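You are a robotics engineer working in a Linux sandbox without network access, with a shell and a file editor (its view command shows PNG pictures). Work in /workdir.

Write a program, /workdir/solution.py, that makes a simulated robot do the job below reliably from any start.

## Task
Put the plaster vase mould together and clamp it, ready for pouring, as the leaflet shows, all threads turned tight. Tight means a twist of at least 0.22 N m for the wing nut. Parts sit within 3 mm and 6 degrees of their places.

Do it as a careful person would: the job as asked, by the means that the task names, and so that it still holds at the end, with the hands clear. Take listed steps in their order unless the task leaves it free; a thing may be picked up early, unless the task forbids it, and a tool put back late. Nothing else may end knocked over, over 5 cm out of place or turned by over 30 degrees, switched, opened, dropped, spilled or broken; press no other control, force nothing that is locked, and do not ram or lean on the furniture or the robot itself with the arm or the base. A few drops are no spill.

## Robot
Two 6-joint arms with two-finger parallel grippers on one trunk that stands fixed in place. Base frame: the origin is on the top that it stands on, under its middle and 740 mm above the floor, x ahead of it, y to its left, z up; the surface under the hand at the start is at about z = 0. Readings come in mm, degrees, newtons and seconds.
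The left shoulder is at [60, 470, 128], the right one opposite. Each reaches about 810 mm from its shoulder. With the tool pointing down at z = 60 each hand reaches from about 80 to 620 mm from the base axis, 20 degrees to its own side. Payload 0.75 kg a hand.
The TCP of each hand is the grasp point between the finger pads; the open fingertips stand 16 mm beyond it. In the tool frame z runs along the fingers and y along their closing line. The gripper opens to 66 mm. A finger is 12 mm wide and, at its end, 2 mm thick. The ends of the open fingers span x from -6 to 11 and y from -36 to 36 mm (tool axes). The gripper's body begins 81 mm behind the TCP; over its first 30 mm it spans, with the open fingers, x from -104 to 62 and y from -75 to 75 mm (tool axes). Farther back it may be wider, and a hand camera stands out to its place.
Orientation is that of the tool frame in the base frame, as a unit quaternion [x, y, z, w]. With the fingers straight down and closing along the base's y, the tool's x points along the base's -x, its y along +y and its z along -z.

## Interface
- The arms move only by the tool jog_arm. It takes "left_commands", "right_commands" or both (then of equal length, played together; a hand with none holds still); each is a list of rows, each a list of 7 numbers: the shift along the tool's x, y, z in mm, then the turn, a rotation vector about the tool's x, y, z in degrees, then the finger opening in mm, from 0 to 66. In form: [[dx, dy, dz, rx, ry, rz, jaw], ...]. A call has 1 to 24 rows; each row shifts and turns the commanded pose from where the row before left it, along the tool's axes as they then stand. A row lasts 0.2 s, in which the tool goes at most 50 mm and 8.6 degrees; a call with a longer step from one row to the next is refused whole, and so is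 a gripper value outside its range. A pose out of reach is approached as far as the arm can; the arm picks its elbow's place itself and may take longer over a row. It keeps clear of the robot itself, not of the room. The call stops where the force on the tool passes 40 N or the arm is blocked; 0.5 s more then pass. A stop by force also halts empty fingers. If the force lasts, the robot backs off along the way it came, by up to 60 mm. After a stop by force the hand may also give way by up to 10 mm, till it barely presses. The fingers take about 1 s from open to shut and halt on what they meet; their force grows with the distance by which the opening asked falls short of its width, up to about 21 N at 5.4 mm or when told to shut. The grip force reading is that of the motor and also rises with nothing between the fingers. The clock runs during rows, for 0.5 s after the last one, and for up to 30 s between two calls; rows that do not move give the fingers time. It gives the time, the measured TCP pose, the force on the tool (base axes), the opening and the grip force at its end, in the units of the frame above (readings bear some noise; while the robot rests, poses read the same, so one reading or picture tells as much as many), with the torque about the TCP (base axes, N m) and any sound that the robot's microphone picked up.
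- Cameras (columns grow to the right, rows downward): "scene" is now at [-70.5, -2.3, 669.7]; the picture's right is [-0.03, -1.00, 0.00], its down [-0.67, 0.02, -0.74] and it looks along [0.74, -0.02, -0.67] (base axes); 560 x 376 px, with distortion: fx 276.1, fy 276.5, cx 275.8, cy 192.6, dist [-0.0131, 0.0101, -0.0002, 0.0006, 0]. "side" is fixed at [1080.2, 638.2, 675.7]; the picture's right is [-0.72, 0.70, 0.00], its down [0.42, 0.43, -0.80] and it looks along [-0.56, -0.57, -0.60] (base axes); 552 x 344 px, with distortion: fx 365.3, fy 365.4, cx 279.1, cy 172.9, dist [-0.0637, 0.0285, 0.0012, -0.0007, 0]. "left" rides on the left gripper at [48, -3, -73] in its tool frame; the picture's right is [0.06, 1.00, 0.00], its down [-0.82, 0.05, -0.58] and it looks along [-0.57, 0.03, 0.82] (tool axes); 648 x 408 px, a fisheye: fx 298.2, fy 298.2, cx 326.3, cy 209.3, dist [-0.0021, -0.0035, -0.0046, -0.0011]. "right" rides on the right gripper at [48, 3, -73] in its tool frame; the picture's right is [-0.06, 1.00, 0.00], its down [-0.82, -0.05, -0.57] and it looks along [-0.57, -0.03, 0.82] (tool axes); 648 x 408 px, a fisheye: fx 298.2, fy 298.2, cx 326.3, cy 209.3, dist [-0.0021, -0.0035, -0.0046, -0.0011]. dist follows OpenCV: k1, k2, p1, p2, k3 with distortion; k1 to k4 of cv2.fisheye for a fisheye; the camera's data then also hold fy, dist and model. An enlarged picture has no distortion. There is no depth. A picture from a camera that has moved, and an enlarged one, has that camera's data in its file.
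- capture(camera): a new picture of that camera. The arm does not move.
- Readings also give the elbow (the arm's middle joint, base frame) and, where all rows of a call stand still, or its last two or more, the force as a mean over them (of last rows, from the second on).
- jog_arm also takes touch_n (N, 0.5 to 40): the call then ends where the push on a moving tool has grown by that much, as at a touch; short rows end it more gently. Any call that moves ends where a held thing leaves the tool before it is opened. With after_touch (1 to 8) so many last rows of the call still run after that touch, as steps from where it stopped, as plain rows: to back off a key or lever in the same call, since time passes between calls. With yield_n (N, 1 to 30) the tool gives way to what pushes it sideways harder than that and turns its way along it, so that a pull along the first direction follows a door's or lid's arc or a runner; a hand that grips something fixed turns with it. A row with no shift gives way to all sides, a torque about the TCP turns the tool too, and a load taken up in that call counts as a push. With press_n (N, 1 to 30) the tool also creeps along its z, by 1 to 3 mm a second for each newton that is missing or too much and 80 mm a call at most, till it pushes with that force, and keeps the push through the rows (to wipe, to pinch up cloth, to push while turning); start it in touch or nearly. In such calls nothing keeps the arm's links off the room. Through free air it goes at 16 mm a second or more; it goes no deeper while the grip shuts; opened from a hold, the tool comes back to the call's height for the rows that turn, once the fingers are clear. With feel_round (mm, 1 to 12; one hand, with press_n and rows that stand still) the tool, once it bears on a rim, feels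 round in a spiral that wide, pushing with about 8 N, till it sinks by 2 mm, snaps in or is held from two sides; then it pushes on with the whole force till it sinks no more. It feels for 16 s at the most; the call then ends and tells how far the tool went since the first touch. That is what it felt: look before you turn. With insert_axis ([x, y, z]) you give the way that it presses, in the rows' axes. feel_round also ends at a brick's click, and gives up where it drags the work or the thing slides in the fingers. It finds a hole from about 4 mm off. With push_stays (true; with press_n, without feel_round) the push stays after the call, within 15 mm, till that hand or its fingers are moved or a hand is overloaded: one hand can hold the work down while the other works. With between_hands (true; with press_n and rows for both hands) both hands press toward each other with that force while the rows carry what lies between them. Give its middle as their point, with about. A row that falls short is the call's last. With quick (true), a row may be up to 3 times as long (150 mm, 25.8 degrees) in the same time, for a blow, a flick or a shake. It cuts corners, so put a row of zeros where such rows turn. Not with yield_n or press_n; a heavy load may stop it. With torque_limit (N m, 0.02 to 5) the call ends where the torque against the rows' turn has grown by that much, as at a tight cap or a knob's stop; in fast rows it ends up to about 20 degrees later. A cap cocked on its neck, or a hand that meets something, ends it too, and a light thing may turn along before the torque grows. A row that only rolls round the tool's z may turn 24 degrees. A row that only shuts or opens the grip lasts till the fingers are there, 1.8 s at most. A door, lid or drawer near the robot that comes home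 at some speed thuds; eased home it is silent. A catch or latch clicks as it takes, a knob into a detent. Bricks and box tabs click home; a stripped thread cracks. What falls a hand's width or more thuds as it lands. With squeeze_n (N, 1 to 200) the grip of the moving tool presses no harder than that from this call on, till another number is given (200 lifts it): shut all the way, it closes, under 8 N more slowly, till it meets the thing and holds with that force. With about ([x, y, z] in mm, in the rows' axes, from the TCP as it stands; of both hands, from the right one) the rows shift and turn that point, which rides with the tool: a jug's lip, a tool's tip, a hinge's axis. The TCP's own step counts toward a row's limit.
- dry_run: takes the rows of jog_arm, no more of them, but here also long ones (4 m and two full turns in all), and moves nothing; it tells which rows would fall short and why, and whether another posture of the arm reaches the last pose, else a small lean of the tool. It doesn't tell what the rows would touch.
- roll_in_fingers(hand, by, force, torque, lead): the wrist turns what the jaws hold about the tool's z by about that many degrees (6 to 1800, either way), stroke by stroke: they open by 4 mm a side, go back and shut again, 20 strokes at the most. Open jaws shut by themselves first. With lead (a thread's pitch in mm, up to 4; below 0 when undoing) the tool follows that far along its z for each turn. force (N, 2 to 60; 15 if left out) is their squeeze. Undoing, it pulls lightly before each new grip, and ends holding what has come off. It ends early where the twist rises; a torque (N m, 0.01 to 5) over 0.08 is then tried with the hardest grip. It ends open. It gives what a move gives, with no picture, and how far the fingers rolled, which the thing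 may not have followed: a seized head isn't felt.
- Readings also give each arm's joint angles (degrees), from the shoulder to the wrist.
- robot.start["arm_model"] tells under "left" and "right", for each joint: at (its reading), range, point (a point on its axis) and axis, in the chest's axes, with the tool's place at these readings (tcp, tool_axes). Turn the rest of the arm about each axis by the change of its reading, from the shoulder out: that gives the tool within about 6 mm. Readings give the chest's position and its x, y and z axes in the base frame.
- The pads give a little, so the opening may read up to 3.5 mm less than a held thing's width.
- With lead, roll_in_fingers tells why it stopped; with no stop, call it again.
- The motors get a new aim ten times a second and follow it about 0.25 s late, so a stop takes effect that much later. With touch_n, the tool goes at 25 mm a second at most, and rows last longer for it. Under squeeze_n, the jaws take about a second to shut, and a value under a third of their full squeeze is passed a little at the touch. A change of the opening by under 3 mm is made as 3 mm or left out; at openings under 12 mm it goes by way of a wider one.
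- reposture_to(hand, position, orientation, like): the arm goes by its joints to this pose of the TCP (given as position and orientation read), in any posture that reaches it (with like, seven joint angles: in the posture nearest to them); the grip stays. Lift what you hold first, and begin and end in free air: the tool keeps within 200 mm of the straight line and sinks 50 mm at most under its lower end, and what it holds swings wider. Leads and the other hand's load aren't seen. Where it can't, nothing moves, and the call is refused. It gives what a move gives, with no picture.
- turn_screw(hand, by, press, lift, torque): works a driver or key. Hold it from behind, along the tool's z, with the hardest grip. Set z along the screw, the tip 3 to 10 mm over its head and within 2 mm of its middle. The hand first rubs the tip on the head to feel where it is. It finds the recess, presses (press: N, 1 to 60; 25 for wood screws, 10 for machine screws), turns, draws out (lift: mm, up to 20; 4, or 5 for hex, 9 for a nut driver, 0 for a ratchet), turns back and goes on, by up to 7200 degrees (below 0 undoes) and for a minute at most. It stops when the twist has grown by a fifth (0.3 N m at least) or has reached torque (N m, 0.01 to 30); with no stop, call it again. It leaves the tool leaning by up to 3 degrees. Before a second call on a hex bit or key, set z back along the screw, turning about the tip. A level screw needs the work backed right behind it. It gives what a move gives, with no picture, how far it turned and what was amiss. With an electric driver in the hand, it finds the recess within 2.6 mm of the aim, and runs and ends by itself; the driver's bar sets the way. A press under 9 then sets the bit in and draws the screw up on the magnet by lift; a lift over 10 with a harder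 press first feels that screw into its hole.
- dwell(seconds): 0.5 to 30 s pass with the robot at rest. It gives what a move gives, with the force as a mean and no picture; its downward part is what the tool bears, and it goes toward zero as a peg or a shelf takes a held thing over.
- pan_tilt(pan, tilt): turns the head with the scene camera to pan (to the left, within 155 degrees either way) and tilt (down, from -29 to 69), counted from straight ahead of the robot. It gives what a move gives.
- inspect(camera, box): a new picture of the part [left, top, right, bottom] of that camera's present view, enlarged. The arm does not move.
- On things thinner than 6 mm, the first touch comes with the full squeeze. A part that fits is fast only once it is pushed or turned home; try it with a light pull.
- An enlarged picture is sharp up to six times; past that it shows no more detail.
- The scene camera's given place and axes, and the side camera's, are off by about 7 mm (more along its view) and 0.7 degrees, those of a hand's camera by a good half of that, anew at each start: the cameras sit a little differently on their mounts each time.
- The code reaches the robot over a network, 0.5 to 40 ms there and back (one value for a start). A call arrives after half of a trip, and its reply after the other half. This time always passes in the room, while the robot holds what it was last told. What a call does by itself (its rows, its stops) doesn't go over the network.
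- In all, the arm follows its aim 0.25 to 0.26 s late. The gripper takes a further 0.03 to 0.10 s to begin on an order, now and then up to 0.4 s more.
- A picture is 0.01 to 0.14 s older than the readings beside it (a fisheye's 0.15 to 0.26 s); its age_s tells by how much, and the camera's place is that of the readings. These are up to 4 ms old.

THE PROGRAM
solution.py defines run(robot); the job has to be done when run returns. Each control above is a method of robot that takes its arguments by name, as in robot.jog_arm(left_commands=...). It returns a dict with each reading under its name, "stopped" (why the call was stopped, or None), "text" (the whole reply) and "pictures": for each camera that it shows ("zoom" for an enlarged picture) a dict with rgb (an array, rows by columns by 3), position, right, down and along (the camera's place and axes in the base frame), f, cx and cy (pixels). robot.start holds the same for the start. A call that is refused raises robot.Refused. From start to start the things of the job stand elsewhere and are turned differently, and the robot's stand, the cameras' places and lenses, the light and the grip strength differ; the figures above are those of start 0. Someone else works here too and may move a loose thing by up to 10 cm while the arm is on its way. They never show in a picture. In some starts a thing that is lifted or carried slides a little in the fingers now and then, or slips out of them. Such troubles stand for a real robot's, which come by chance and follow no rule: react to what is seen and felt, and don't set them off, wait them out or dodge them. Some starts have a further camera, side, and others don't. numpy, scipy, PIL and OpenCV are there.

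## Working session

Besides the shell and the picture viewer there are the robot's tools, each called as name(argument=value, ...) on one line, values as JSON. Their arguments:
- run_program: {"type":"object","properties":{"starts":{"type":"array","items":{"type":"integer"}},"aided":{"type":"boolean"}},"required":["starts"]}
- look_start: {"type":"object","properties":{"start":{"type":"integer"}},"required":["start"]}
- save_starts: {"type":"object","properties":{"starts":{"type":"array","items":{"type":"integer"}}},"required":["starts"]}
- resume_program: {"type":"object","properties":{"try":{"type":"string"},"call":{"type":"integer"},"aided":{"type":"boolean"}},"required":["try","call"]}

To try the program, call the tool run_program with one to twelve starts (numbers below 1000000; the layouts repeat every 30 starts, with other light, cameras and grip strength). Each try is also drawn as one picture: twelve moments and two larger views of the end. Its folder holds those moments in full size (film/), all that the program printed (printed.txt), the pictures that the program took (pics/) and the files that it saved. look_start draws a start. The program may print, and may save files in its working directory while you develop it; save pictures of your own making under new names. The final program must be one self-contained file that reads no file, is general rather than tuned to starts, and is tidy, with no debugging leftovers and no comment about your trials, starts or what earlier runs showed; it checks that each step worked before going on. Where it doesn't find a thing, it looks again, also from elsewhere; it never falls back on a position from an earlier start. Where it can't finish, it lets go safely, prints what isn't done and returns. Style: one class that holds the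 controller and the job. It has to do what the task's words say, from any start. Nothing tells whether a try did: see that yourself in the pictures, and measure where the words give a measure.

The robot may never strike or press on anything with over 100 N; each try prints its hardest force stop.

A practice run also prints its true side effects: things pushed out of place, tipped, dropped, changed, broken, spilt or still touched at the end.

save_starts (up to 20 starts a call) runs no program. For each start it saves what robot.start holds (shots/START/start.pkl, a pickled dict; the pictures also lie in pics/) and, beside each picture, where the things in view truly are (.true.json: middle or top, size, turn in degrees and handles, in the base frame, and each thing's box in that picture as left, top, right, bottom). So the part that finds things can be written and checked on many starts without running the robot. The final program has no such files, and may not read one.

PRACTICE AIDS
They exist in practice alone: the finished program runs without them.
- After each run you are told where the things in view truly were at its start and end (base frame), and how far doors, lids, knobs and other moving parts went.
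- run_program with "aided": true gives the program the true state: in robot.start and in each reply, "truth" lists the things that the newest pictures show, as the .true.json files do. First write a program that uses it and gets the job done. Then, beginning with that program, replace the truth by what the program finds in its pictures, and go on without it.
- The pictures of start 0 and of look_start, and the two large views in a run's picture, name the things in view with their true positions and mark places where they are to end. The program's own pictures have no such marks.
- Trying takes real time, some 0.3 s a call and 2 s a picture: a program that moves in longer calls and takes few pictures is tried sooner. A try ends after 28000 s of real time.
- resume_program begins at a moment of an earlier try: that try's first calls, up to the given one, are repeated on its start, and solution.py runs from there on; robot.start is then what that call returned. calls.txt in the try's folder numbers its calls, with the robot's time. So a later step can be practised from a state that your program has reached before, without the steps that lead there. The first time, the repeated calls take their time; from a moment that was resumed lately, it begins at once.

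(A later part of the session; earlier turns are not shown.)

```bash
cd /workdir; mkdir -p tools view; cat > tools/lay.py <<'E'
import json,glob,pickle
import numpy as np, cv2
for s in range(30):
    th={}
    st=pickle.load(open(f'shots/{s}/start.pkl','rb'))
    t=json.load(open(f'shots/{s}/pics/000_scene.true.json'))['things']
    print(s, list(st['pictures']), st['head pan, tilt'], st['pictures']['scene']['position'], st['left_position'], st['right_position'])
    print('   ', '; '.join(f"{x['name'].split()[-1]} {x['centre'][0]:.0f},{x['centre'][1]:.0f},{x['centre'][2]:.0f} y{x['yaw']:.0f}" + (f" t{x['tilt']}" if x['tilt'] else '') for x in t))
    if s<30: print('   ', sorted(set((x['name'].split()[-1],tuple(x['size'])) for x in t)))
E
python3 tools/lay.py
```

```text
0 ['scene', 'right', 'left', 'side'] [-1.5, 42.1] [-70.5  -2.3 669.7] [298.0, 191.3, 278.7] [340.1, -89.7, 231.5]
    base 413,-26,81 y-169; side 348,-193,50 y-71; side 460,-187,50 y72; side 609,-62,50 y-32; side 342,-330,50 y-138; hoop 585,166,20 y107; collar 606,372,21 y30; yoke 331,257,29 y91; funnel 416,286,39 y37; nut 611,8,21 y-176 t90; nut 473,158,21 y-59 t90; leaflet 166,-44,133 y87; board 460,-11,16 y91
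    [('base', (200.0, 130.0, 138.0)), ('board', (840.0, 330.0, 32.0)), ('collar', (94.0, 94.0, 18.0)), ('funnel', (54.0, 54.0, 54.0)), ('hoop', (104.0, 138.0, 16.0)), ('leaflet', (420.0, 193.0, 265.0)), ('nut', (42.0, 17.0, 22.0)), ('side', (35.0, 72.0, 76.0)), ('yoke', (190.0, 44.0, 10.0))]
1 ['scene', 'right', 'left', 'side'] [-0.6, 52.7] [-80.6  -0.8 654. ] [330.8, 124.5, 258.5] [274.7, -85.8, 263.6]
    base 421,-94,81 y-162; side 578,-424,50 y126; side 561,-287,50 y90; side 340,-254,50 y129; side 459,-430,50 y176; hoop 536,215,20 y96; collar 580,372,21 y-145; yoke 330,240,29 y90; funnel 408,271,39 y8; nut 311,52,21 y-150 t90; nut 478,402,9 y-70 t83; leaflet 169,-23,133 y91; board 455,-30,16 y90
    [('base', (200.0, 130.0, 138.0)), ('board', (840.0, 330.0, 32.0)), ('collar', (94.0, 94.0, 18.0)), ('funnel', (54.0, 54.0, 54.0)), ('hoop', (104.0, 138.0, 16.0)), ('leaflet', (420.0, 193.0, 265.0)), ('nut', (42.0, 17.0, 22.0)), ('side', (35.0, 72.0, 76.0)), ('yoke', (190.0, 44.0, 10.0))]
2 ['scene', 'right', 'left', 'side'] [-3.2, 40.0] [-68.8  -5.1 673.1] [340.5, 90.3, 230.6] [309.7, -170.5, 279.1]
    base 425,-80,81 y90; side 401,-373,50 y16; side 561,-196,50 y-117; side 579,-374,50 y59; side 586,-447,50 y80; hoop 530,120,20 y90; collar 563,308,21 y-79; yoke 330,190,29 y90; funnel 411,202,39 y-36; nut 405,100,23 y90; nut 300,-36,21 y20 t90; leaflet 169,-67,133 y90; board 455,-80,16 y90
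    [('base', (200.0, 130.0, 138.0)), ('board', (840.0, 330.0, 32.0)), ('collar', (94.0, 94.0, 18.0)), ('funnel', (54.0, 54.0, 54.0)), ('hoop', (104.0, 138.0, 16.0)), ('leaflet', (420.0, 193.0, 265.0)), ('nut', (42.0, 17.0, 22.0)), ('side', (35.0, 72.0, 76.0)), ('yoke', (190.0, 44.0, 10.0))]
3 ['scene', 'right', 'left', 'side'] [0.2, 55.2] [-8.350e+01  3.000e-01  6.505e+02] [321.3, 147.3, 254.1] [328.9, -126.8, 231.2]
    base 425,-30,81 y90; side 438,-204,50 y-167; side 313,-107,50 y158; side 324,-207,50 y54; side 395,-422,50 y-99; hoop 575,173,20 y138; collar 526,371,21 y24; yoke 330,240,29 y90; funnel 415,315,41 y90; nut 627,26,10 y-65 t79; nut 405,225,23 y90; leaflet 164,-4,133 y89; board 455,-30,16 y90
    [('base', (200.0, 130.0, 138.0)), ('board', (840.0, 330.0, 32.0)), ('collar', (94.0, 94.0, 18.0)), ('funnel', (54.0, 54.0, 54.0)), ('hoop', (104.0, 138.0, 16.0)), ('leaflet', (420.0, 193.0, 265.0)), ('nut', (42.0, 17.0, 22.0)), ('side', (35.0, 72.0, 76.0)), ('yoke', (190.0, 44.0, 10.0))]
4 ['scene', 'right', 'left', 'side'] [4.6, 52.2] [-80.3   6.5 654.8] [374.9, 243.4, 232.5] [333.9, -113.1, 264.4]
    base 419,-22,81 y-153; side 507,-383,50 y67; side 574,-287,50 y91; side 608,-25,50 y-163; side 403,-318,50 y179; hoop 461,216,20 y-10; collar 601,378,21 y130; yoke 329,285,29 y90; funnel 414,360,41 y90; nut 600,114,21 y-86 t90; nut 269,365,7 y-73 t121; leaflet 163,7,133 y89; board 452,15,16 y90
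    [('base', (200.0, 130.0, 138.0)), ('board', (840.0, 330.0, 32.0)), ('collar', (94.0, 94.0, 18.0)), ('funnel', (54.0, 54.0, 54.0)), ('hoop', (104.0, 138.0, 16.0)), ('leaflet', (420.0, 193.0, 265.0)), ('nut', (42.0, 17.0, 22.0)), ('side', (35.0, 72.0, 76.0)), ('yoke', (190.0, 44.0, 10.0))]
5 ['scene', 'right', 'left', 'side'] [-0.4, 42.0] [-7.030e+01 -6.000e-01  6.699e+02] [301.1, 186.2, 261.0] [275.5, -84.1, 263.4]
    base 418,-31,81 y174; side 304,-263,50 y-137; side 587,-52,50 y-156; side 399,-304,50 y32; side 375,-385,50 y-84; hoop 611,187,20 y30; collar 565,420,21 y-18; yoke 336,284,29 y90; funnel 438,283,39 y-13; nut 364,442,10 y32 t79; nut 459,158,21 y1 t90; leaflet 171,43,133 y88; board 463,15,16 y90
    [('base', (200.0, 130.0, 138.0)), ('board', (840.0, 330.0, 32.0)), ('collar', (94.0, 94.0, 18.0)), ('funnel', (54.0, 54.0, 54.0)), ('hoop', (104.0, 138.0, 16.0)), ('leaflet', (420.0, 193.0, 265.0)), ('nut', (42.0, 17.0, 22.0)), ('side', (35.0, 72.0, 76.0)), ('yoke', (190.0, 44.0, 10.0))]
6 ['scene', 'right', 'left', 'side'] [1.4, 42.5] [-70.8   2.3 669. ] [327.7, 132.5, 275.0] [322.6, -142.2, 232.2]
    base 541,-186,81 y86; side 576,5,50 y125; side 487,-360,50 y179; side 401,47,50 y-137; side 360,-257,50 y34; hoop 521,137,20 y-160; collar 587,337,21 y-157; yoke 329,237,29 y91; funnel 413,314,41 y91; nut 445,397,10 y-43 t77; nut 307,91,21 y-173 t90; leaflet 166,-20,133 y90; board 459,-30,16 y91
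    [('base', (200.0, 130.0, 138.0)), ('board', (840.0, 330.0, 32.0)), ('collar', (94.0, 94.0, 18.0)), ('funnel', (54.0, 54.0, 54.0)), ('hoop', (104.0, 138.0, 16.0)), ('leaflet', (420.0, 193.0, 265.0)), ('nut', (42.0, 17.0, 22.0)), ('side', (35.0, 72.0, 76.0)), ('yoke', (190.0, 44.0, 10.0))]
7 ['scene', 'right', 'left', 'side'] [-1.2, 52.4] [-80.4  -1.6 654.4] [380.5, 254.7, 233.1] [342.7, -80.1, 231.2]
    base 401,14,81 y-105; side 359,-247,50 y-55; side 479,-173,50 y-109; side 389,-329,50 y-71; side 479,-323,50 y-36; hoop 555,256,20 y-93; collar 596,449,21 y-44; yoke 327,328,29 y91; funnel 410,404,41 y91; nut 637,42,8 y132 t88; nut 399,182,21 y-173 t90; leaflet 161,85,133 y92; board 458,60,16 y91
    [('base', (200.0, 130.0, 138.0)), ('board', (840.0, 330.0, 32.0)), ('collar', (94.0, 94.0, 18.0)), ('funnel', (54.0, 54.0, 54.0)), ('hoop', (104.0, 138.0, 16.0)), ('leaflet', (420.0, 193.0, 265.0)), ('nut', (42.0, 17.0, 22.0)), ('side', (35.0, 72.0, 76.0)), ('yoke', (190.0, 44.0, 10.0))]
8 ['scene', 'right', 'left', 'side'] [-5.0, 43.6] [-72.1  -7.6 667.3] [334.8, 251.4, 275.1] [338.6, -94.7, 231.7]
    base 413,-33,81 y157; side 473,-379,50 y-73; side 574,-132,50 y-8; side 521,-230,50 y-85; side 358,-374,50 y15; hoop 543,186,20 y45; collar 530,355,21 y90; yoke 330,290,29 y90; funnel 415,365,41 y90; nut 611,319,21 y71 t90; nut 454,452,9 y73 t84; leaflet 170,10,133 y89; board 455,20,16 y90
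    [('base', (200.0, 130.0, 138.0)), ('board', (840.0, 330.0, 32.0)), ('collar', (94.0, 94.0, 18.0)), ('funnel', (54.0, 54.0, 54.0)), ('hoop', (104.0, 138.0, 16.0)), ('leaflet', (420.0, 193.0, 265.0)), ('nut', (42.0, 17.0, 22.0)), ('side', (35.0, 72.0, 76.0)), ('yoke', (190.0, 44.0, 10.0))]
9 ['scene', 'right', 'left', 'side'] [-9.3, 48.6] [-77.4 -13.5 659.9] [328.9, 127.9, 231.1] [320.6, -146.6, 232.0]
    base 427,-49,81 y90; side 588,-90,50 y-35; side 481,-345,50 y61; side 300,-191,50 y179; side 226,-340,18 y-1 t90; hoop 533,151,20 y90; collar 549,340,21 y131; yoke 333,221,29 y90; funnel 418,296,41 y90; nut 614,48,21 y-50 t90; nut 315,60,21 y-161 t90; leaflet 170,-30,133 y90; board 457,-49,16 y90
    [('base', (200.0, 130.0, 138.0)), ('board', (840.0, 330.0, 32.0)), ('collar', (94.0, 94.0, 18.0)), ('funnel', (54.0, 54.0, 54.0)), ('hoop', (104.0, 138.0, 16.0)), ('leaflet', (420.0, 193.0, 265.0)), ('nut', (42.0, 17.0, 22.0)), ('side', (35.0, 72.0, 76.0)), ('yoke', (190.0, 44.0, 10.0))]
10 ['scene', 'right', 'left', 'side'] [6.2, 58.2] [-87.4   7.9 646.8] [359.5, 213.2, 232.7] [276.3, -82.1, 275.1]
    base 425,4,81 y163; side 594,26,50 y-80; side 444,-159,50 y-109; side 574,-74,50 y174; side 541,-276,50 y14; hoop 526,223,20 y-104; collar 597,371,21 y-167; yoke 337,307,29 y89; funnel 423,380,41 y89; nut 409,278,21 y-72 t90; nut 356,127,21 y134 t90; leaflet 165,72,133 y90; board 457,35,16 y89
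    [('base', (200.0, 130.0, 138.0)), ('board', (840.0, 330.0, 32.0)), ('collar', (94.0, 94.0, 18.0)), ('funnel', (54.0, 54.0, 54.0)), ('hoop', (104.0, 138.0, 16.0)), ('leaflet', (420.0, 193.0, 265.0)), ('nut', (42.0, 17.0, 22.0)), ('side', (35.0, 72.0, 76.0)), ('yoke', (190.0, 44.0, 10.0))]
11 ['scene', 'right', 'left', 'side'] [-1.3, 43.2] [-71.3  -2.  668.1] [350.5, 228.2, 232.8] [344.0, -73.6, 230.7]
    base 594,38,80 y90 t2; side 534,-170,50 y173; side 452,-325,50 y19; side 619,-261,50 y-177; side 338,-288,50 y120; hoop 532,263,20 y90; collar 585,415,21 y-45; yoke 332,332,29 y90; funnel 454,382,40 y178 t5; nut 412,497,9 y-111 t87; nut 327,169,20 y165 t90; leaflet 170,53,133 y91; board 457,62,16 y90
    [('base', (200.0, 130.0, 138.0)), ('board', (840.0, 330.0, 32.0)), ('collar', (94.0, 94.0, 18.0)), ('funnel', (54.0, 54.0, 54.0)), ('hoop', (104.0, 138.0, 16.0)), ('leaflet', (420.0, 193.0, 265.0)), ('nut', (42.0, 17.0, 22.0)), ('side', (35.0, 72.0, 76.0)), ('yoke', (190.0, 44.0, 10.0))]
12 ['scene', 'right', 'left', 'side'] [-2.2, 54.2] [-82.3  -3.  652. ] [321.3, 146.4, 232.3] [330.8, -120.4, 232.6]
    base 424,-54,81 y-155; side 597,-109,50 y-84; side 407,-207,50 y112; side 513,-400,50 y-50; side 411,-391,50 y-61; hoop 587,150,20 y37; collar 602,343,21 y-107; yoke 340,258,29 y89; funnel 427,331,41 y89; nut 408,101,21 y-81 t90; nut 436,415,9 y-10 t84; leaflet 163,38,133 y88; board 459,-15,16 y89
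    [('base', (200.0, 130.0, 138.0)), ('board', (840.0, 330.0, 32.0)), ('collar', (94.0, 94.0, 18.0)), ('funnel', (54.0, 54.0, 54.0)), ('hoop', (104.0, 138.0, 16.0)), ('leaflet', (420.0, 193.0, 265.0)), ('nut', (42.0, 17.0, 22.0)), ('side', (35.0, 72.0, 76.0)), ('yoke', (190.0, 44.0, 10.0))]
13 ['scene', 'right', 'left', 'side'] [-0.2, 47.1] [-7.480e+01 -3.000e-01  6.621e+02] [314.2, 161.8, 232.0] [317.6, -153.5, 232.4]
    base 425,-30,81 y90; side 391,-206,50 y172; side 463,-351,50 y151; side 308,-184,50 y171; side 362,-314,50 y-93; hoop 605,-28,20 y44; collar 553,361,21 y140; yoke 330,240,29 y90; funnel 422,235,39 y-2; nut 386,406,7 y-149 t121; nut 284,281,12 y87 t70; leaflet 164,-37,133 y88; board 455,-30,16 y90
    [('base', (200.0, 130.0, 138.0)), ('board', (840.0, 330.0, 32.0)), ('collar', (94.0, 94.0, 18.0)), ('funnel', (54.0, 54.0, 54.0)), ('hoop', (104.0, 138.0, 16.0)), ('leaflet', (420.0, 193.0, 265.0)), ('nut', (42.0, 17.0, 22.0)), ('side', (35.0, 72.0, 76.0)), ('yoke', (190.0, 44.0, 10.0))]
14 ['scene', 'right', 'left', 'side'] [-1.7, 47.8] [-75.6  -2.4 661. ] [341.5, 87.9, 230.2] [354.4, -220.7, 231.9]
    base 428,-54,81 y90; side 597,-278,50 y-87; side 293,-358,50 y-161; side 446,-207,50 y-13; side 423,-398,50 y-88; hoop 534,146,20 y90; collar 556,348,21 y160; yoke 334,217,29 y90; funnel 414,248,39 y-40; nut 369,-211,21 y41 t90; nut 319,54,21 y81 t90; leaflet 167,-24,133 y88; board 458,-54,16 y90
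    [('base', (200.0, 130.0, 138.0)), ('board', (840.0, 330.0, 32.0)), ('collar', (94.0, 94.0, 18.0)), ('funnel', (54.0, 54.0, 54.0)), ('hoop', (104.0, 138.0, 16.0)), ('leaflet', (420.0, 193.0, 265.0)), ('nut', (42.0, 17.0, 22.0)), ('side', (35.0, 72.0, 76.0)), ('yoke', (190.0, 44.0, 10.0))]
15 ['scene', 'right', 'left', 'side'] [8.8, 52.9] [-81.7  12.1 653.8] [322.4, 143.2, 231.2] [328.7, -128.4, 253.8]
    base 425,20,81 y90; side 592,84,50 y22; side 498,-181,50 y83; side 291,-284,50 y96; side 439,-338,50 y120; hoop 530,220,20 y90; collar 587,375,21 y108; yoke 330,290,29 y90; funnel 467,323,39 y50; nut 341,428,21 y-93 t90; nut 316,91,21 y-113 t90; leaflet 170,20,133 y90; board 455,20,16 y90
    [('base', (200.0, 130.0, 138.0)), ('board', (840.0, 330.0, 32.0)), ('collar', (94.0, 94.0, 18.0)), ('funnel', (54.0, 54.0, 54.0)), ('hoop', (104.0, 138.0, 16.0)), ('leaflet', (420.0, 193.0, 265.0)), ('nut', (42.0, 17.0, 22.0)), ('side', (35.0, 72.0, 76.0)), ('yoke', (190.0, 44.0, 10.0))]
16 ['scene', 'right', 'left', 'side'] [-0.4, 53.5] [-8.15e+01 -5.00e-01  6.53e+02] [313.1, 164.8, 259.5] [311.9, -165.3, 233.3]
    base 413,-5,81 y-24; side 551,-196,50 y173; side 479,-319,50 y-164; side 561,-412,50 y-120; side 478,-439,50 y177; hoop 530,170,20 y90; collar 561,323,21 y104; yoke 330,240,29 y90; funnel 434,374,39 y27; nut 405,150,23 y90; nut 567,30,21 y127 t90; leaflet 169,-6,133 y90; board 455,-30,16 y90
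    [('base', (200.0, 130.0, 138.0)), ('board', (840.0, 330.0, 32.0)), ('collar', (94.0, 94.0, 18.0)), ('funnel', (54.0, 54.0, 54.0)), ('hoop', (104.0, 138.0, 16.0)), ('leaflet', (420.0, 193.0, 265.0)), ('nut', (42.0, 17.0, 22.0)), ('side', (35.0, 72.0, 76.0)), ('yoke', (190.0, 44.0, 10.0))]
17 ['scene', 'right', 'left', 'side'] [6.6, 48.0] [-76.3   9.7 660.7] [337.8, 102.6, 231.4] [354.3, -220.3, 232.9]
    base 399,-100,81 y-86; side 598,-416,50 y-54; side 502,-352,50 y-129; side 576,-73,50 y65; side 362,-308,50 y34; hoop 586,37,20 y-95; collar 576,286,21 y147; yoke 332,200,29 y90; funnel 410,316,39 y110 t1; nut 475,132,21 y-1 t90; nut 386,38,21 y22 t90; leaflet 172,-86,133 y88; board 458,-70,16 y90
    [('base', (200.0, 130.0, 138.0)), ('board', (840.0, 330.0, 32.0)), ('collar', (94.0, 94.0, 18.0)), ('funnel', (54.0, 54.0, 54.0)), ('hoop', (104.0, 138.0, 16.0)), ('leaflet', (420.0, 193.0, 265.0)), ('nut', (42.0, 17.0, 22.0)), ('side', (35.0, 72.0, 76.0)), ('yoke', (190.0, 44.0, 10.0))]
18 ['scene', 'right', 'left', 'side'] [-9.8, 40.0] [-70.  -15.5 673.1] [311.6, 166.0, 232.0] [317.8, -152.9, 257.0]
    base 424,-51,81 y90; side 501,-323,50 y76; side 344,-318,50 y-18; side 460,-210,50 y-6; side 585,-437,50 y-137; hoop 588,107,20 y12; collar 540,320,21 y141; yoke 331,220,29 y90; funnel 396,332,40 y-175 t6; nut 416,97,20 y-96 t90; nut 394,179,20 y-170 t90; leaflet 170,-30,133 y90; board 454,-51,16 y90
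    [('base', (200.0, 130.0, 138.0)), ('board', (840.0, 330.0, 32.0)), ('collar', (94.0, 94.0, 18.0)), ('funnel', (54.0, 54.0, 54.0)), ('hoop', (104.0, 138.0, 16.0)), ('leaflet', (420.0, 193.0, 265.0)), ('nut', (42.0, 17.0, 22.0)), ('side', (35.0, 72.0, 76.0)), ('yoke', (190.0, 44.0, 10.0))]
19 ['scene', 'right', 'left', 'side'] [-1.6, 54.6] [-82.7  -2.1 651.5] [316.8, 157.3, 266.6] [344.5, -70.0, 231.2]
    base 404,-50,81 y-167; side 495,-196,50 y-118; side 581,-319,50 y53; side 381,-349,50 y-127; side 594,-182,50 y-43; hoop 485,157,20 y55; collar 573,317,21 y-61; yoke 324,225,29 y90; funnel 408,301,41 y90; nut 331,88,21 y54 t90; nut 414,385,10 y-35 t80; leaflet 171,-42,133 y90; board 451,-44,16 y90
    [('base', (200.0, 130.0, 138.0)), ('board', (840.0, 330.0, 32.0)), ('collar', (94.0, 94.0, 18.0)), ('funnel', (54.0, 54.0, 54.0)), ('hoop', (104.0, 138.0, 16.0)), ('leaflet', (420.0, 193.0, 265.0)), ('nut', (42.0, 17.0, 22.0)), ('side', (35.0, 72.0, 76.0)), ('yoke', (190.0, 44.0, 10.0))]
20 ['scene', 'right', 'left', 'side'] [-8.5, 55.5] [-84.6 -11.3 650.3] [324.3, 140.5, 232.7] [326.4, -132.2, 232.5]
    base 402,-48,81 y-92; side 427,-403,50 y-107; side 430,-224,50 y34; side 589,-431,50 y-76; side 249,-321,18 y-60 t90; hoop 609,-36,20 y171; collar 594,309,21 y37; yoke 337,236,29 y91; funnel 423,373,39 y-95; nut 413,147,23 y91; nut 473,171,21 y0 t90; leaflet 181,13,133 y89; board 465,-32,16 y91
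    [('base', (200.0, 130.0, 138.0)), ('board', (840.0, 330.0, 32.0)), ('collar', (94.0, 94.0, 18.0)), ('funnel', (54.0, 54.0, 54.0)), ('hoop', (104.0, 138.0, 16.0)), ('leaflet', (420.0, 193.0, 265.0)), ('nut', (42.0, 17.0, 22.0)), ('side', (35.0, 72.0, 76.0)), ('yoke', (190.0, 44.0, 10.0))]
21 ['scene', 'right', 'left', 'side'] [-10.0, 54.5] [-83.8 -13.4 651.6] [322.5, 144.3, 232.3] [334.6, -707.6, 223.5]
    base 377,-80,81 y90; side 538,-442,50 y-38; side 606,-130,50 y-167; side 387,-429,50 y-76; side 611,-297,50 y-100; hoop 517,134,20 y-89; collar 556,314,21 y-40; yoke 339,217,29 y89; funnel 425,291,41 y89; nut 324,58,21 y150 t90; nut 397,106,21 y-73 t90; leaflet 162,18,133 y91; board 461,-54,16 y89
    [('base', (200.0, 130.0, 138.0)), ('board', (840.0, 330.0, 32.0)), ('collar', (94.0, 94.0, 18.0)), ('funnel', (54.0, 54.0, 54.0)), ('hoop', (104.0, 138.0, 16.0)), ('leaflet', (420.0, 193.0, 265.0)), ('nut', (42.0, 17.0, 22.0)), ('side', (35.0, 72.0, 76.0)), ('yoke', (190.0, 44.0, 10.0))]
22 ['scene', 'right', 'left', 'side'] [9.8, 50.4] [-79.4  14.  657.3] [276.1, 222.2, 310.4] [383.5, -634.3, 223.3]
    base 425,20,81 y90; side 371,-334,50 y-180; side 319,-62,50 y161; side 508,-167,50 y-143; side 489,-344,50 y-24; hoop 567,237,20 y89; collar 566,364,21 y-87; yoke 330,290,29 y90; funnel 432,418,39 y-79; nut 429,172,21 y-161 t90; nut 367,454,8 y-8 t90; leaflet 164,37,133 y92; board 455,20,16 y90
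    [('base', (200.0, 130.0, 138.0)), ('board', (840.0, 330.0, 32.0)), ('collar', (94.0, 94.0, 18.0)), ('funnel', (54.0, 54.0, 54.0)), ('hoop', (104.0, 138.0, 16.0)), ('leaflet', (420.0, 193.0, 265.0)), ('nut', (42.0, 17.0, 22.0)), ('side', (35.0, 72.0, 76.0)), ('yoke', (190.0, 44.0, 10.0))]
23 ['scene', 'right', 'left', 'side'] [1.0, 53.4] [-81.5   1.5 653. ] [404.5, 305.7, 232.8] [287.4, -5.7, 230.5]
    base 429,38,81 y-154; side 587,45,50 y2; side 431,-175,50 y-42; side 252,-247,18 y21 t90; side 312,-154,50 y2; hoop 589,256,20 y105; collar 530,389,21 y91; yoke 331,319,29 y91; funnel 415,396,41 y91; nut 553,164,21 y175 t90; nut 526,485,10 y-89 t86; leaflet 163,65,133 y89; board 463,53,16 y91
    [('base', (200.0, 130.0, 138.0)), ('board', (840.0, 330.0, 32.0)), ('collar', (94.0, 94.0, 18.0)), ('funnel', (54.0, 54.0, 54.0)), ('hoop', (104.0, 138.0, 16.0)), ('leaflet', (420.0, 193.0, 265.0)), ('nut', (42.0, 17.0, 22.0)), ('side', (35.0, 72.0, 76.0)), ('yoke', (190.0, 44.0, 10.0))]
24 ['scene', 'right', 'left', 'side'] [-7.2, 50.7] [-79.1 -10.1 656.8] [326.8, 133.3, 231.9] [315.4, -728.1, 222.5]
    base 398,-213,81 y97; side 541,-169,50 y-105; side 611,-359,50 y-40; side 441,-372,50 y98; side 614,-78,50 y43; hoop 575,226,20 y-169; collar 530,369,21 y-9; yoke 327,238,29 y91; funnel 411,314,41 y91; nut 420,217,21 y159 t90; nut 592,40,21 y-149 t90; leaflet 164,-36,133 y89; board 457,-30,16 y91
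    [('base', (200.0, 130.0, 138.0)), ('board', (840.0, 330.0, 32.0)), ('collar', (94.0, 94.0, 18.0)), ('funnel', (54.0, 54.0, 54.0)), ('hoop', (104.0, 138.0, 16.0)), ('leaflet', (420.0, 193.0, 265.0)), ('nut', (42.0, 17.0, 22.0)), ('side', (35.0, 72.0, 76.0)), ('yoke', (190.0, 44.0, 10.0))]
25 ['scene', 'right', 'left', 'side'] [-12.4, 49.1] [-78.8 -17.8 659.2] [330.5, 123.4, 231.5] [314.9, -160.7, 278.2]
    base 425,-80,81 y90; side 437,-479,50 y-99; side 615,-203,50 y-12; side 375,-399,50 y145; side 529,-455,50 y91; hoop 595,-30,20 y-50; collar 544,318,21 y82; yoke 330,190,29 y90; funnel 437,308,39 y-31; nut 315,-29,21 y-8 t90; nut 469,96,21 y57 t90; leaflet 170,-80,133 y90; board 455,-80,16 y90
    [('base', (200.0, 130.0, 138.0)), ('board', (840.0, 330.0, 32.0)), ('collar', (94.0, 94.0, 18.0)), ('funnel', (54.0, 54.0, 54.0)), ('hoop', (104.0, 138.0, 16.0)), ('leaflet', (420.0, 193.0, 265.0)), ('nut', (42.0, 17.0, 22.0)), ('side', (35.0, 72.0, 76.0)), ('yoke', (190.0, 44.0, 10.0))]
26 ['scene', 'right', 'left', 'side'] [-13.8, 49.7] [-79.8 -19.7 658.4] [338.5, 100.3, 258.3] [403.7, -303.8, 233.0]
    base 385,-148,81 y80; side 509,-469,50 y-169; side 350,-500,50 y10; side 564,-225,50 y6; side 522,-346,50 y147; hoop 517,45,20 y0; collar 566,284,21 y149; yoke 327,164,29 y90; funnel 398,276,40 y-24 t5; nut 422,51,20 y45 t90; nut 614,112,20 y163 t90; board 452,-106,16 y90; leaflet 163,-106,133 y91
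    [('base', (200.0, 130.0, 138.0)), ('board', (840.0, 330.0, 32.0)), ('collar', (94.0, 94.0, 18.0)), ('funnel', (54.0, 54.0, 54.0)), ('hoop', (104.0, 138.0, 16.0)), ('leaflet', (420.0, 193.0, 265.0)), ('nut', (42.0, 17.0, 22.0)), ('side', (35.0, 72.0, 76.0)), ('yoke', (190.0, 44.0, 10.0))]
27 ['scene', 'right', 'left', 'side'] [9.0, 44.3] [-73.4  13.8 666.4] [322.0, 145.2, 232.2] [317.7, -154.9, 265.6]
    base 395,-42,81 y113; side 539,-200,50 y-168; side 568,-297,50 y89; side 418,-260,50 y74; side 310,-237,50 y3; hoop 540,171,20 y89; collar 586,296,21 y163; yoke 342,246,29 y89; funnel 441,372,39 y-46; nut 603,-28,21 y-173 t90; nut 604,30,21 y-154 t90; leaflet 169,-106,133 y91; board 460,-27,16 y89
    [('base', (200.0, 130.0, 138.0)), ('board', (840.0, 330.0, 32.0)), ('collar', (94.0, 94.0, 18.0)), ('funnel', (54.0, 54.0, 54.0)), ('hoop', (104.0, 138.0, 16.0)), ('leaflet', (420.0, 193.0, 265.0)), ('nut', (42.0, 17.0, 22.0)), ('side', (35.0, 72.0, 76.0)), ('yoke', (190.0, 44.0, 10.0))]
28 ['scene', 'right', 'left', 'side'] [2.9, 50.8] [-78.7   4.1 656.7] [325.5, 136.7, 231.0] [322.0, -142.8, 231.4]
    base 427,-11,81 y91; side 599,-23,50 y-134; side 606,-335,50 y-76; side 435,-234,50 y40; side 348,-323,50 y-64; hoop 446,172,20 y101; collar 606,348,21 y-4; yoke 327,257,29 y91; funnel 455,331,39 y141; nut 608,-97,21 y-151 t90; nut 599,109,21 y165 t90; leaflet 167,3,133 y89; board 457,-11,16 y91
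    [('base', (200.0, 130.0, 138.0)), ('board', (840.0, 330.0, 32.0)), ('collar', (94.0, 94.0, 18.0)), ('funnel', (54.0, 54.0, 54.0)), ('hoop', (104.0, 138.0, 16.0)), ('leaflet', (420.0, 193.0, 265.0)), ('nut', (42.0, 17.0, 22.0)), ('side', (35.0, 72.0, 76.0)), ('yoke', (190.0, 44.0, 10.0))]
29 ['scene', 'right', 'left', 'side'] [-9.7, 43.5] [-72.8 -14.8 667.6] [321.4, 147.8, 276.1] [323.3, -140.5, 232.2]
    base 413,-94,81 y153; side 495,-284,50 y147; side 614,-179,50 y52; side 447,-475,50 y24; side 361,-454,50 y-45; hoop 582,76,20 y89; collar 605,255,21 y-154; yoke 326,189,29 y90; funnel 464,325,39 y38; nut 397,79,21 y30 t90; nut 416,166,21 y-45 t90; leaflet 166,-138,133 y91; board 451,-81,16 y90
    [('base', (200.0, 130.0, 138.0)), ('board', (840.0, 330.0, 32.0)), ('collar', (94.0, 94.0, 18.0)), ('funnel', (54.0, 54.0, 54.0)), ('hoop', (104.0, 138.0, 16.0)), ('leaflet', (420.0, 193.0, 265.0)), ('nut', (42.0, 17.0, 22.0)), ('side', (35.0, 72.0, 76.0)), ('yoke', (190.0, 44.0, 10.0))]
```

```bash
cd /workdir; cat > solution.py <<'E'
import numpy as np, cv2, pickle
def run(robot):
    def sv(n, r):
        p = r['pictures']['zoom']
        cv2.imwrite(f'z_{n}.png', p['rgb'][..., ::-1])
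        print(n, p['rgb'].shape, {k:v for k,v in p.items() if k!='rgb'})
    sv('leaf', robot.inspect(camera='side', box=[270, 40, 400, 150]))
    sv('leaf1', robot.inspect(camera='side', box=[280, 42, 345, 100]))
    sv('leaf2', robot.inspect(camera='side', box=[335, 50, 400, 110]))
    sv('leaf3', robot.inspect(camera='side', box=[270, 85, 335, 135]))
    sv('leaf4', robot.inspect(camera='side', box=[325, 95, 390, 150]))
    sv('base', robot.inspect(camera='side', box=[215, 100, 335, 210]))
    sv('parts', robot.inspect(camera='side', box=[265, 165, 420, 295]))
    sv('sbase', robot.inspect(camera='scene', box=[240, 195, 330, 290]))
    sv('ssides', robot.inspect(camera='scene', box=[315, 205, 415, 290]))
    sv('sparts', robot.inspect(camera='scene', box=[120, 185, 240, 295]))
    r = robot.capture(camera='left')
    print(r['text'])
E
```

```text
(no output)
```

run_program(starts=[0])

```text
start 0: the program ran to its end; ended at 0 s after 11 calls; force stops 0; side effects: none; picture: runs/004_start0/film.png
truly, at the start (base frame, mm): mould base middle [413.0, -26.0, 81.0], turned -169.0 degrees; plaster mould side middle [348.0, -193.0, 50.0], turned -71.0 degrees; plaster mould side middle [460.0, -187.0, 50.0], turned 72.0 degrees; plaster mould side middle [609.0, -62.0, 50.0], turned -32.0 degrees; plaster mould side middle [342.0, -330.0, 50.0], turned -138.0 degrees; mould hoop middle [585.0, 166.0, 20.0], turned 107.0 degrees; plaster mould collar middle [606.0, 372.0, 21.0], turned 30.0 degrees; wooden yoke middle [331.0, 257.0, 29.0], turned 91.0 degrees; slip funnel middle [416.0, 286.0, 39.0], turned 37.0 degrees; wing nut middle [611.0, 8.0, 21.0], turned -176.0 degrees; wing nut middle [473.0, 158.0, 21.0], turned -59.0 degrees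; vase mould leaflet middle [166.0, -44.0, 133.0], turned 87.0 degrees; mould ware board middle [460.0, -11.0, 16.0], turned 91.0 degrees
truly, at the end (base frame, mm): mould base middle [413.0, -26.0, 81.0], turned -169.0 degrees; plaster mould side middle [348.0, -193.0, 50.0], turned -71.0 degrees; plaster mould side middle [460.0, -187.0, 50.0], turned 72.0 degrees; plaster mould side middle [609.0, -62.0, 50.0], turned -32.0 degrees; plaster mould side middle [342.0, -330.0, 50.0], turned -138.0 degrees; mould hoop middle [585.0, 166.0, 20.0], turned 107.0 degrees; plaster mould collar middle [606.0, 372.0, 21.0], turned 30.0 degrees; wooden yoke middle [331.0, 257.0, 29.0], turned 91.0 degrees; slip funnel middle [416.0, 286.0, 39.0], turned 37.0 degrees; wing nut middle [611.0, 8.0, 21.0], turned -176.0 degrees; wing nut middle [473.0, 158.0, 21.0], turned -59.0 degrees; vase mould leaflet middle [166.0, -44.0, 133.0], turned 87.0 degrees; mould ware board middle [460.0, -11.0, 16.0], turned 91.0 degrees
2,  638.2,  675.7]), 'right': array([-0.7188,  0.6952,  0.    ]), 'down': array([ 0.4174,  0.4316, -0.7996]), 'along': array([-0.5559, -0.5748, -0.6005]), 'f': 1128.8, 'cx': 100.1, 'cy': 417.3, 'age_s': 0.075}
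leaf1 (347, 552, 3) {'position': array([1080.2,  638.2,  675.7]), 'right': array([-0.7188,  0.6952,  0.    ]), 'down': array([ 0.4174,  0.4316, -0.7996]), 'along': array([-0.5559, -0.5748, -0.6005]), 'f': 2138.4, 'cx': 78.1, 'cy': 774.7, 'age_s': 0.085}
leaf2 (347, 552, 3) {'position': array([1080.2,  638.2,  675.7]), 'right': array([-0.7188,  0.6952,  0.    ]), 'down': array([ 0.4174,  0.4316, -0.7996]), 'along': array([-0.5559, -0.5748, -0.6005]), 'f': 2056.3, 'cx': -227.6, 'cy': 702.2, 'age_s': 0.105}
leaf3 (347, 552, 3) {'position': array([1080.2,  638.2,  675.7]), 'right': array([-0.7188,  0.6952,  0.    ]), 'down': array([ 0.4174,  0.4316, -0.7996]), 'along': array([-0.5559, -0.5748, -0.6005]), 'f': 2506.7, 'cx': 114.2, 'cy': 606.8, 'age_s': 0.048}
leaf4 (347, 552, 3) {'position': array([1080.2,  638.2,  675.7]), 'right': array([-0.7188,  0.6952,  0.    ]), 'down': array([ 0.4174,  0.4316, -0.7996]), 'along': array([-0.5559, -0.5748, -0.6005]), 'f': 2274.7, 'cx': -215.8, 'cy': 489.6, 'age_s': 0.068}
base (347, 552, 3) {'position': array([1080.2,  638.2,  675.7]), 'right': array([-0.7188,  0.6952,  0.    ]), 'down': array([ 0.4174,  0.4316, -0.7996]), 'along': array([-0.5559, -0.5748, -0.6005]), 'f': 1146.9, 'cx': 288.7, 'cy': 229.8, 'age_s': 0.088}
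parts (347, 552, 3) {'position': array([1080.2,  638.2,  675.7]), 'right': array([-0.7188,  0.6952,  0.    ]), 'down': array([ 0.4174,  0.4316, -0.7996]), 'along': array([-0.5559, -0.5748, -0.6005]), 'f': 960.9, 'cx': 106.4, 'cy': 21.0, 'age_s': 0.108}
sbase (375, 560, 3) {'position': array([-70.5,  -2.3, 669.7]), 'right': array([-0.026 , -0.9997,  0.    ]), 'down': array([-0.6708,  0.0174, -0.7414]), 'along': array([ 0.7412, -0.0193, -0.6711]), 'f': 1090.6, 'cx': 243.5, 'cy': -9.5, 'age_s': 0.041}
ssides (375, 560, 3) {'position': array([-70.5,  -2.3, 669.7]), 'right': array([-0.026 , -0.9997,  0.    ]), 'down': array([-0.6708,  0.0174, -0.7414]), 'along': array([ 0.7412, -0.0193, -0.6711]), 'f': 1216.6, 'cx': -114.0, 'cy': -54.8, 'age_s': 0.028}
sparts (375, 560, 3) {'position': array([-70.5,  -2.3, 669.7]), 'right': array([-0.026 , -0.9997,  0.    ]), 'down': array([-0.6708,  0.0174, -0.7414]), 'along': array([ 0.7412, -0.0193, -0.671 ]), 'f': 939.0, 'cx': 607.1, 'cy': 25.8, 'age_s': 0.048}
taken
```

```bash
cd /workdir; ls -R runs/004_start0 | head -80; cat runs/004_start0/calls.txt; cat > tools/mont.py <<'E'
import sys, cv2, numpy as np
def mont(files, out, cols=2, scale=1.0):
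    ims=[cv2.imread(f) if isinstance(f,str) else f for f in files]
    ims=[cv2.resize(i,None,fx=scale,fy=scale,interpolation=cv2.INTER_CUBIC if scale>1 else cv2.INTER_AREA) for i in ims]
    h=max(i.shape[0] for i in ims); w=max(i.shape[1] for i in ims)
    rows=(len(ims)+cols-1)//cols
    M=np.zeros((rows*h,cols*w,3),np.uint8)
    for k,i in enumerate(ims):
        M[k//cols*h:k//cols*h+i.shape[0],k%cols*w:k%cols*w+i.shape[1]]=i
    cv2.imwrite(out,M)
if __name__=='__main__':
    mont(sys.argv[4:], sys.argv[1], int(sys.argv[2]), float(sys.argv[3]))
E
d=runs/004_start0; f=$(dirname $(find $d -name z_leaf.png)); python3 tools/mont.py view/a.png 2 1.4 $f/z_leaf1.png $f/z_leaf2.png $f/z_leaf3.png $f/z_leaf4.png;  python3 tools/mont.py view/b.png 2 1.3 $f/z_leaf.png $f/z_base.png $f/z_parts.png $f/z_sbase.png $f/z_ssides.png $f/z_sparts.png
```

```text
runs/004_start0:
calls.txt
film
film.png
pics
printed.txt
solution.py
z_base.png
z_leaf.png
z_leaf1.png
z_leaf2.png
z_leaf3.png
z_leaf4.png
z_parts.png
z_sbase.png
z_sparts.png
z_ssides.png

runs/004_start0/film:
00_0s.png
01_0s.png
02_0s.png
03_0s.png
04_0s.png
05_0s.png
06_0s.png
07_0s.png
08_0s.png
09_0s.png
10_0s.png
11_0s.png

runs/004_start0/pics:
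000_left.json
000_left.png
000_right.json
000_right.png
000_scene.json
000_scene.png
000_side.json
000_side.png
001_zoom.json
001_zoom.png
002_zoom.json
002_zoom.png
003_zoom.json
003_zoom.png
004_zoom.json
004_zoom.png
005_zoom.json
005_zoom.png
006_zoom.json
006_zoom.png
007_zoom.json
007_zoom.png
008_zoom.json
008_zoom.png
009_zoom.json
009_zoom.png
010_zoom.json
010_zoom.png
011_left.json
011_left.png
1 0.0 s inspect
2 0.1 s inspect
3 0.1 s inspect
4 0.1 s inspect
5 0.1 s inspect
6 0.1 s inspect
7 0.1 s inspect
8 0.1 s inspect
9 0.2 s inspect
10 0.2 s inspect
11 0.2 s capture
```

View /workdir/view/a.png

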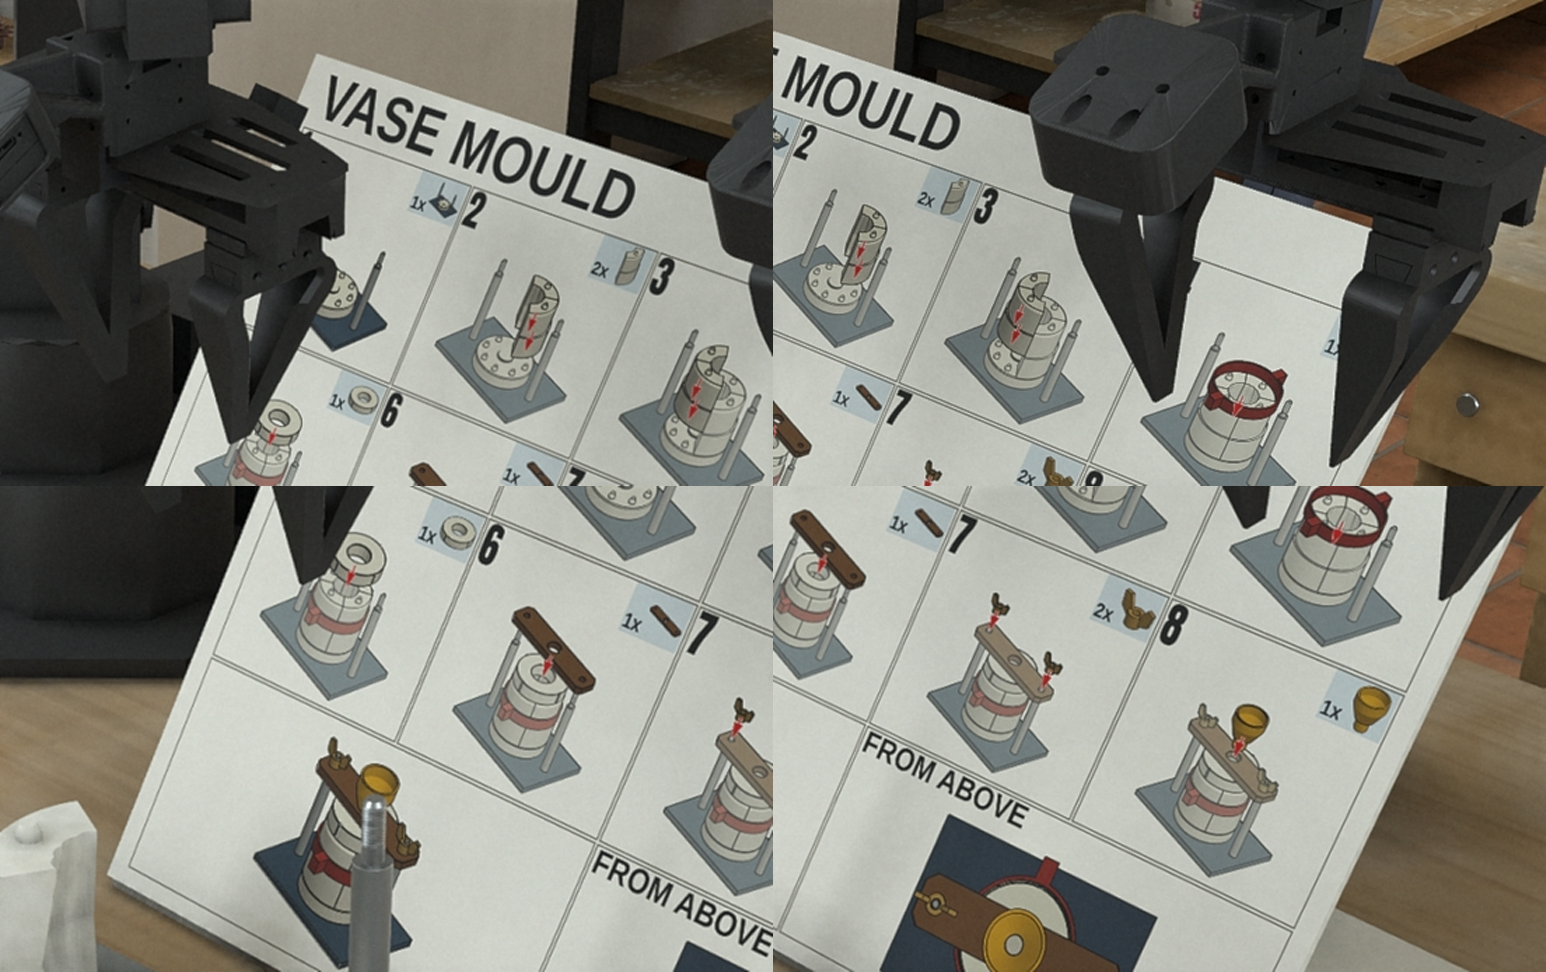

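View /workdir/view/b.png

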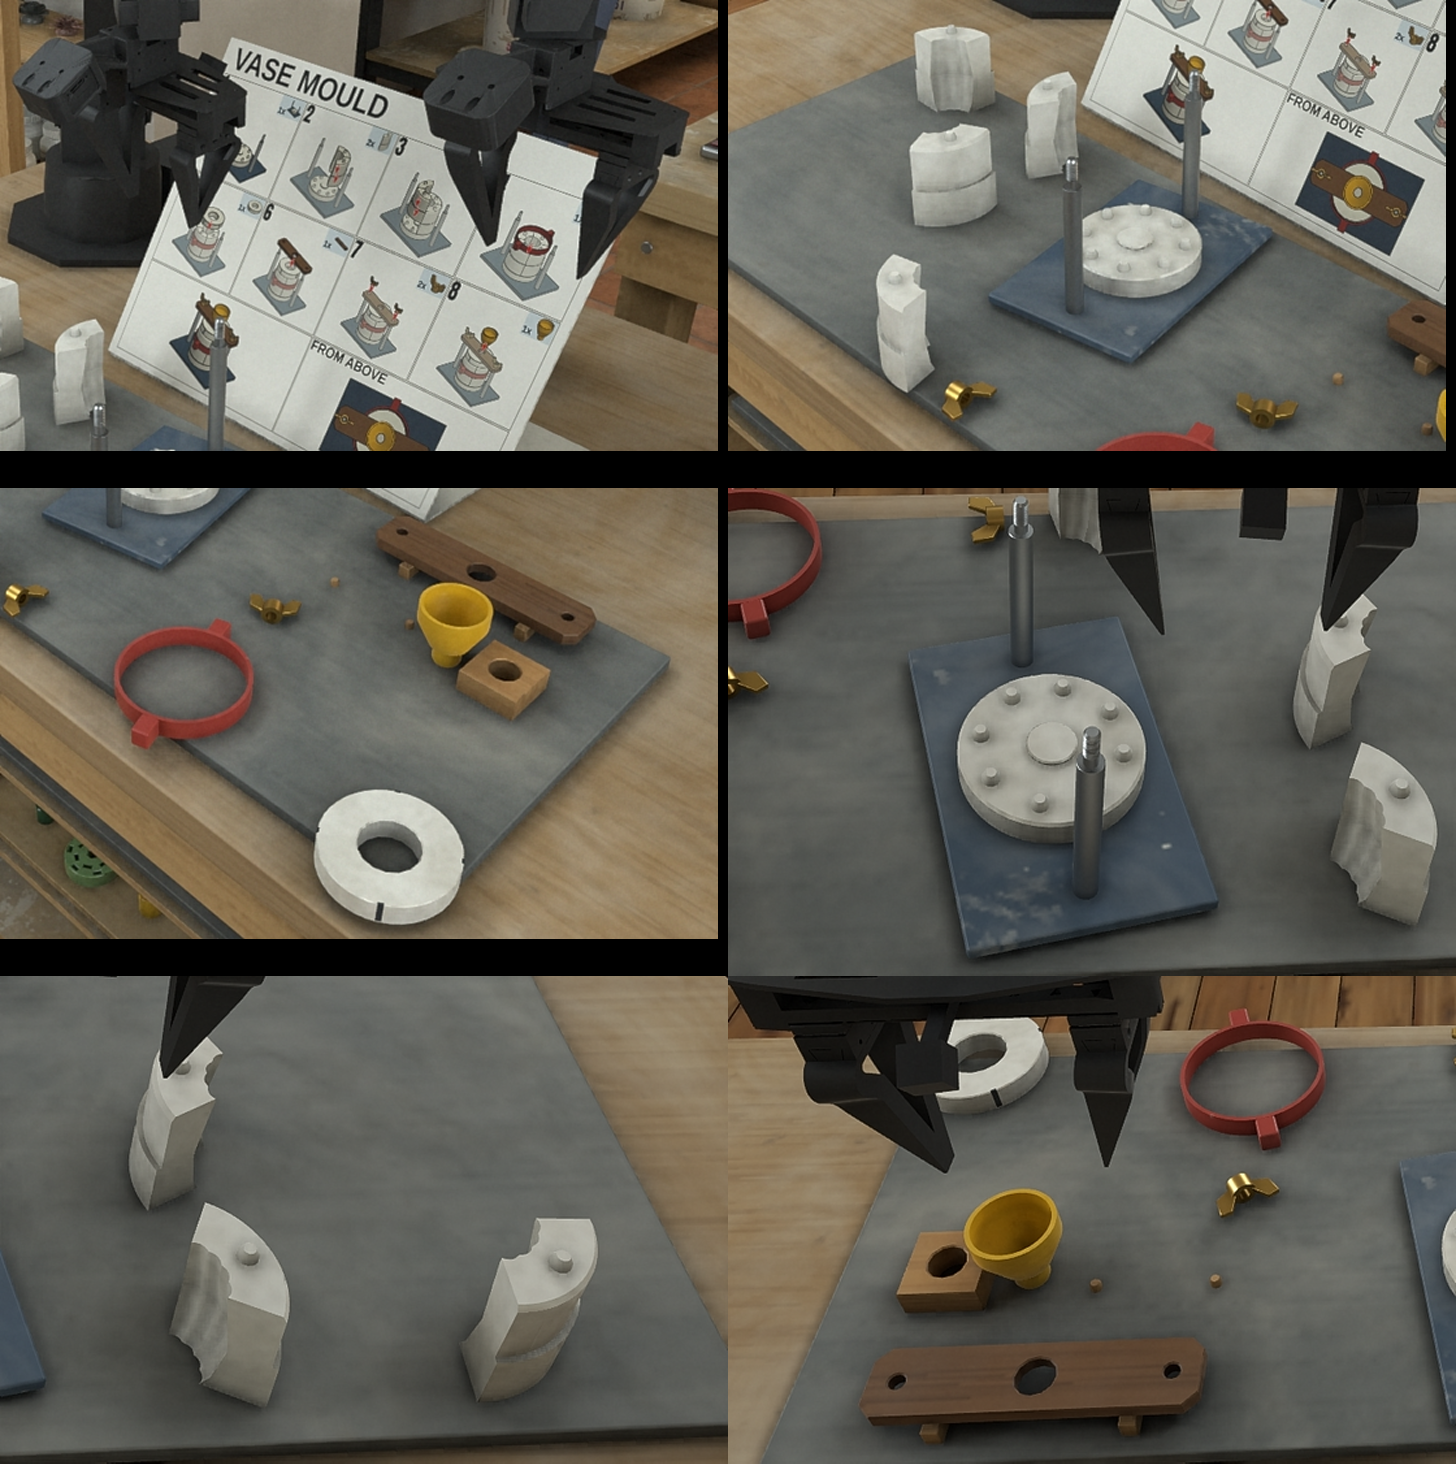

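```bash
cd /workdir; python3 - <<'E'
import sys; sys.path.insert(0,'tools')
from mont import mont
import cv2
for k in range(2):
    ims=[]
    for s in range(15*k,15*k+15):
        im=cv2.imread(f'shots/{s}/pics/000_side.png')
        cv2.putText(im,str(s),(5,25),0,0.8,(0,0,255),2)
        ims.append(im)
    mont(ims,f'view/side{k}.png',3,1.0)
E
cat > solution.py <<'E'
import numpy as np, cv2, pickle
from scipy.spatial.transform import Rotation as Rot
np.set_printoptions(precision=2, suppress=True, linewidth=200)
def run(robot):
    def show(tag, r, h='right'):
        print(tag, r['clock'], r[h+'_position'], (Rot.from_quat(r[h+'_orientation'])*Rot.from_quat([0,1,0,0]).inv()).as_rotvec(degrees=True), r[h+'_wrist_force'], r[h+'_moment'], r[h+'_opening'], r['stopped'], list(r.get('pictures',{})))
    r=robot.start; show('start', r)
    for i in range(3):
        r=robot.jog_arm(right_commands=[[0,0,0,0,0,0,66]]); show('zero', r)
    print(r['text']); print([k for k in r])
    for ax in range(3):
        for sg in (1,-1):
            for i in range(8):
                row=[0]*6+[66]; row[ax]=sg*1.0
                r=robot.jog_arm(right_commands=[row]); show(f'ax{ax} {sg}', r)
    for ax in range(3,6):
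        for sg in (1,-1):
            for i in range(4):
                row=[0]*6+[66]; row[ax]=sg*1.0
                r=robot.jog_arm(right_commands=[row]); show(f'ax{ax} {sg}', r)
    for d in ([-30,0,0],[30,0,0],[0,-30,0],[0,30,0],[0,0,-30],[0,0,30]):
        r=robot.jog_arm(right_commands=[d+[0,0,0,66]]*2); show(f'{d}', r)
        r=robot.dwell(seconds=1); show('dwell', r)
    print(robot.dry_run(right_commands=[[-400,0,0,0,0,0,66]]))
    r=robot.jog_arm(right_commands=[[0,-40,-10,0,0,0,66]]*8, left_commands=[[0,40,-10,0,0,0,66]]*8); show('away', r)
    def sv(n, r):
        p = r['pictures']['zoom']
        cv2.imwrite(f'z_{n}.png', p['rgb'][..., ::-1])
    sv('leaf', robot.inspect(camera='side', box=[270, 40, 400, 150]))
    sv('leaf1', robot.inspect(camera='side', box=[285, 52, 345, 92]))
    sv('leaf2', robot.inspect(camera='side', box=[340, 62, 400, 102]))
    sv('leaf3', robot.inspect(camera='side', box=[320, 110, 380, 150]))
E
```

```text
(no output)
```

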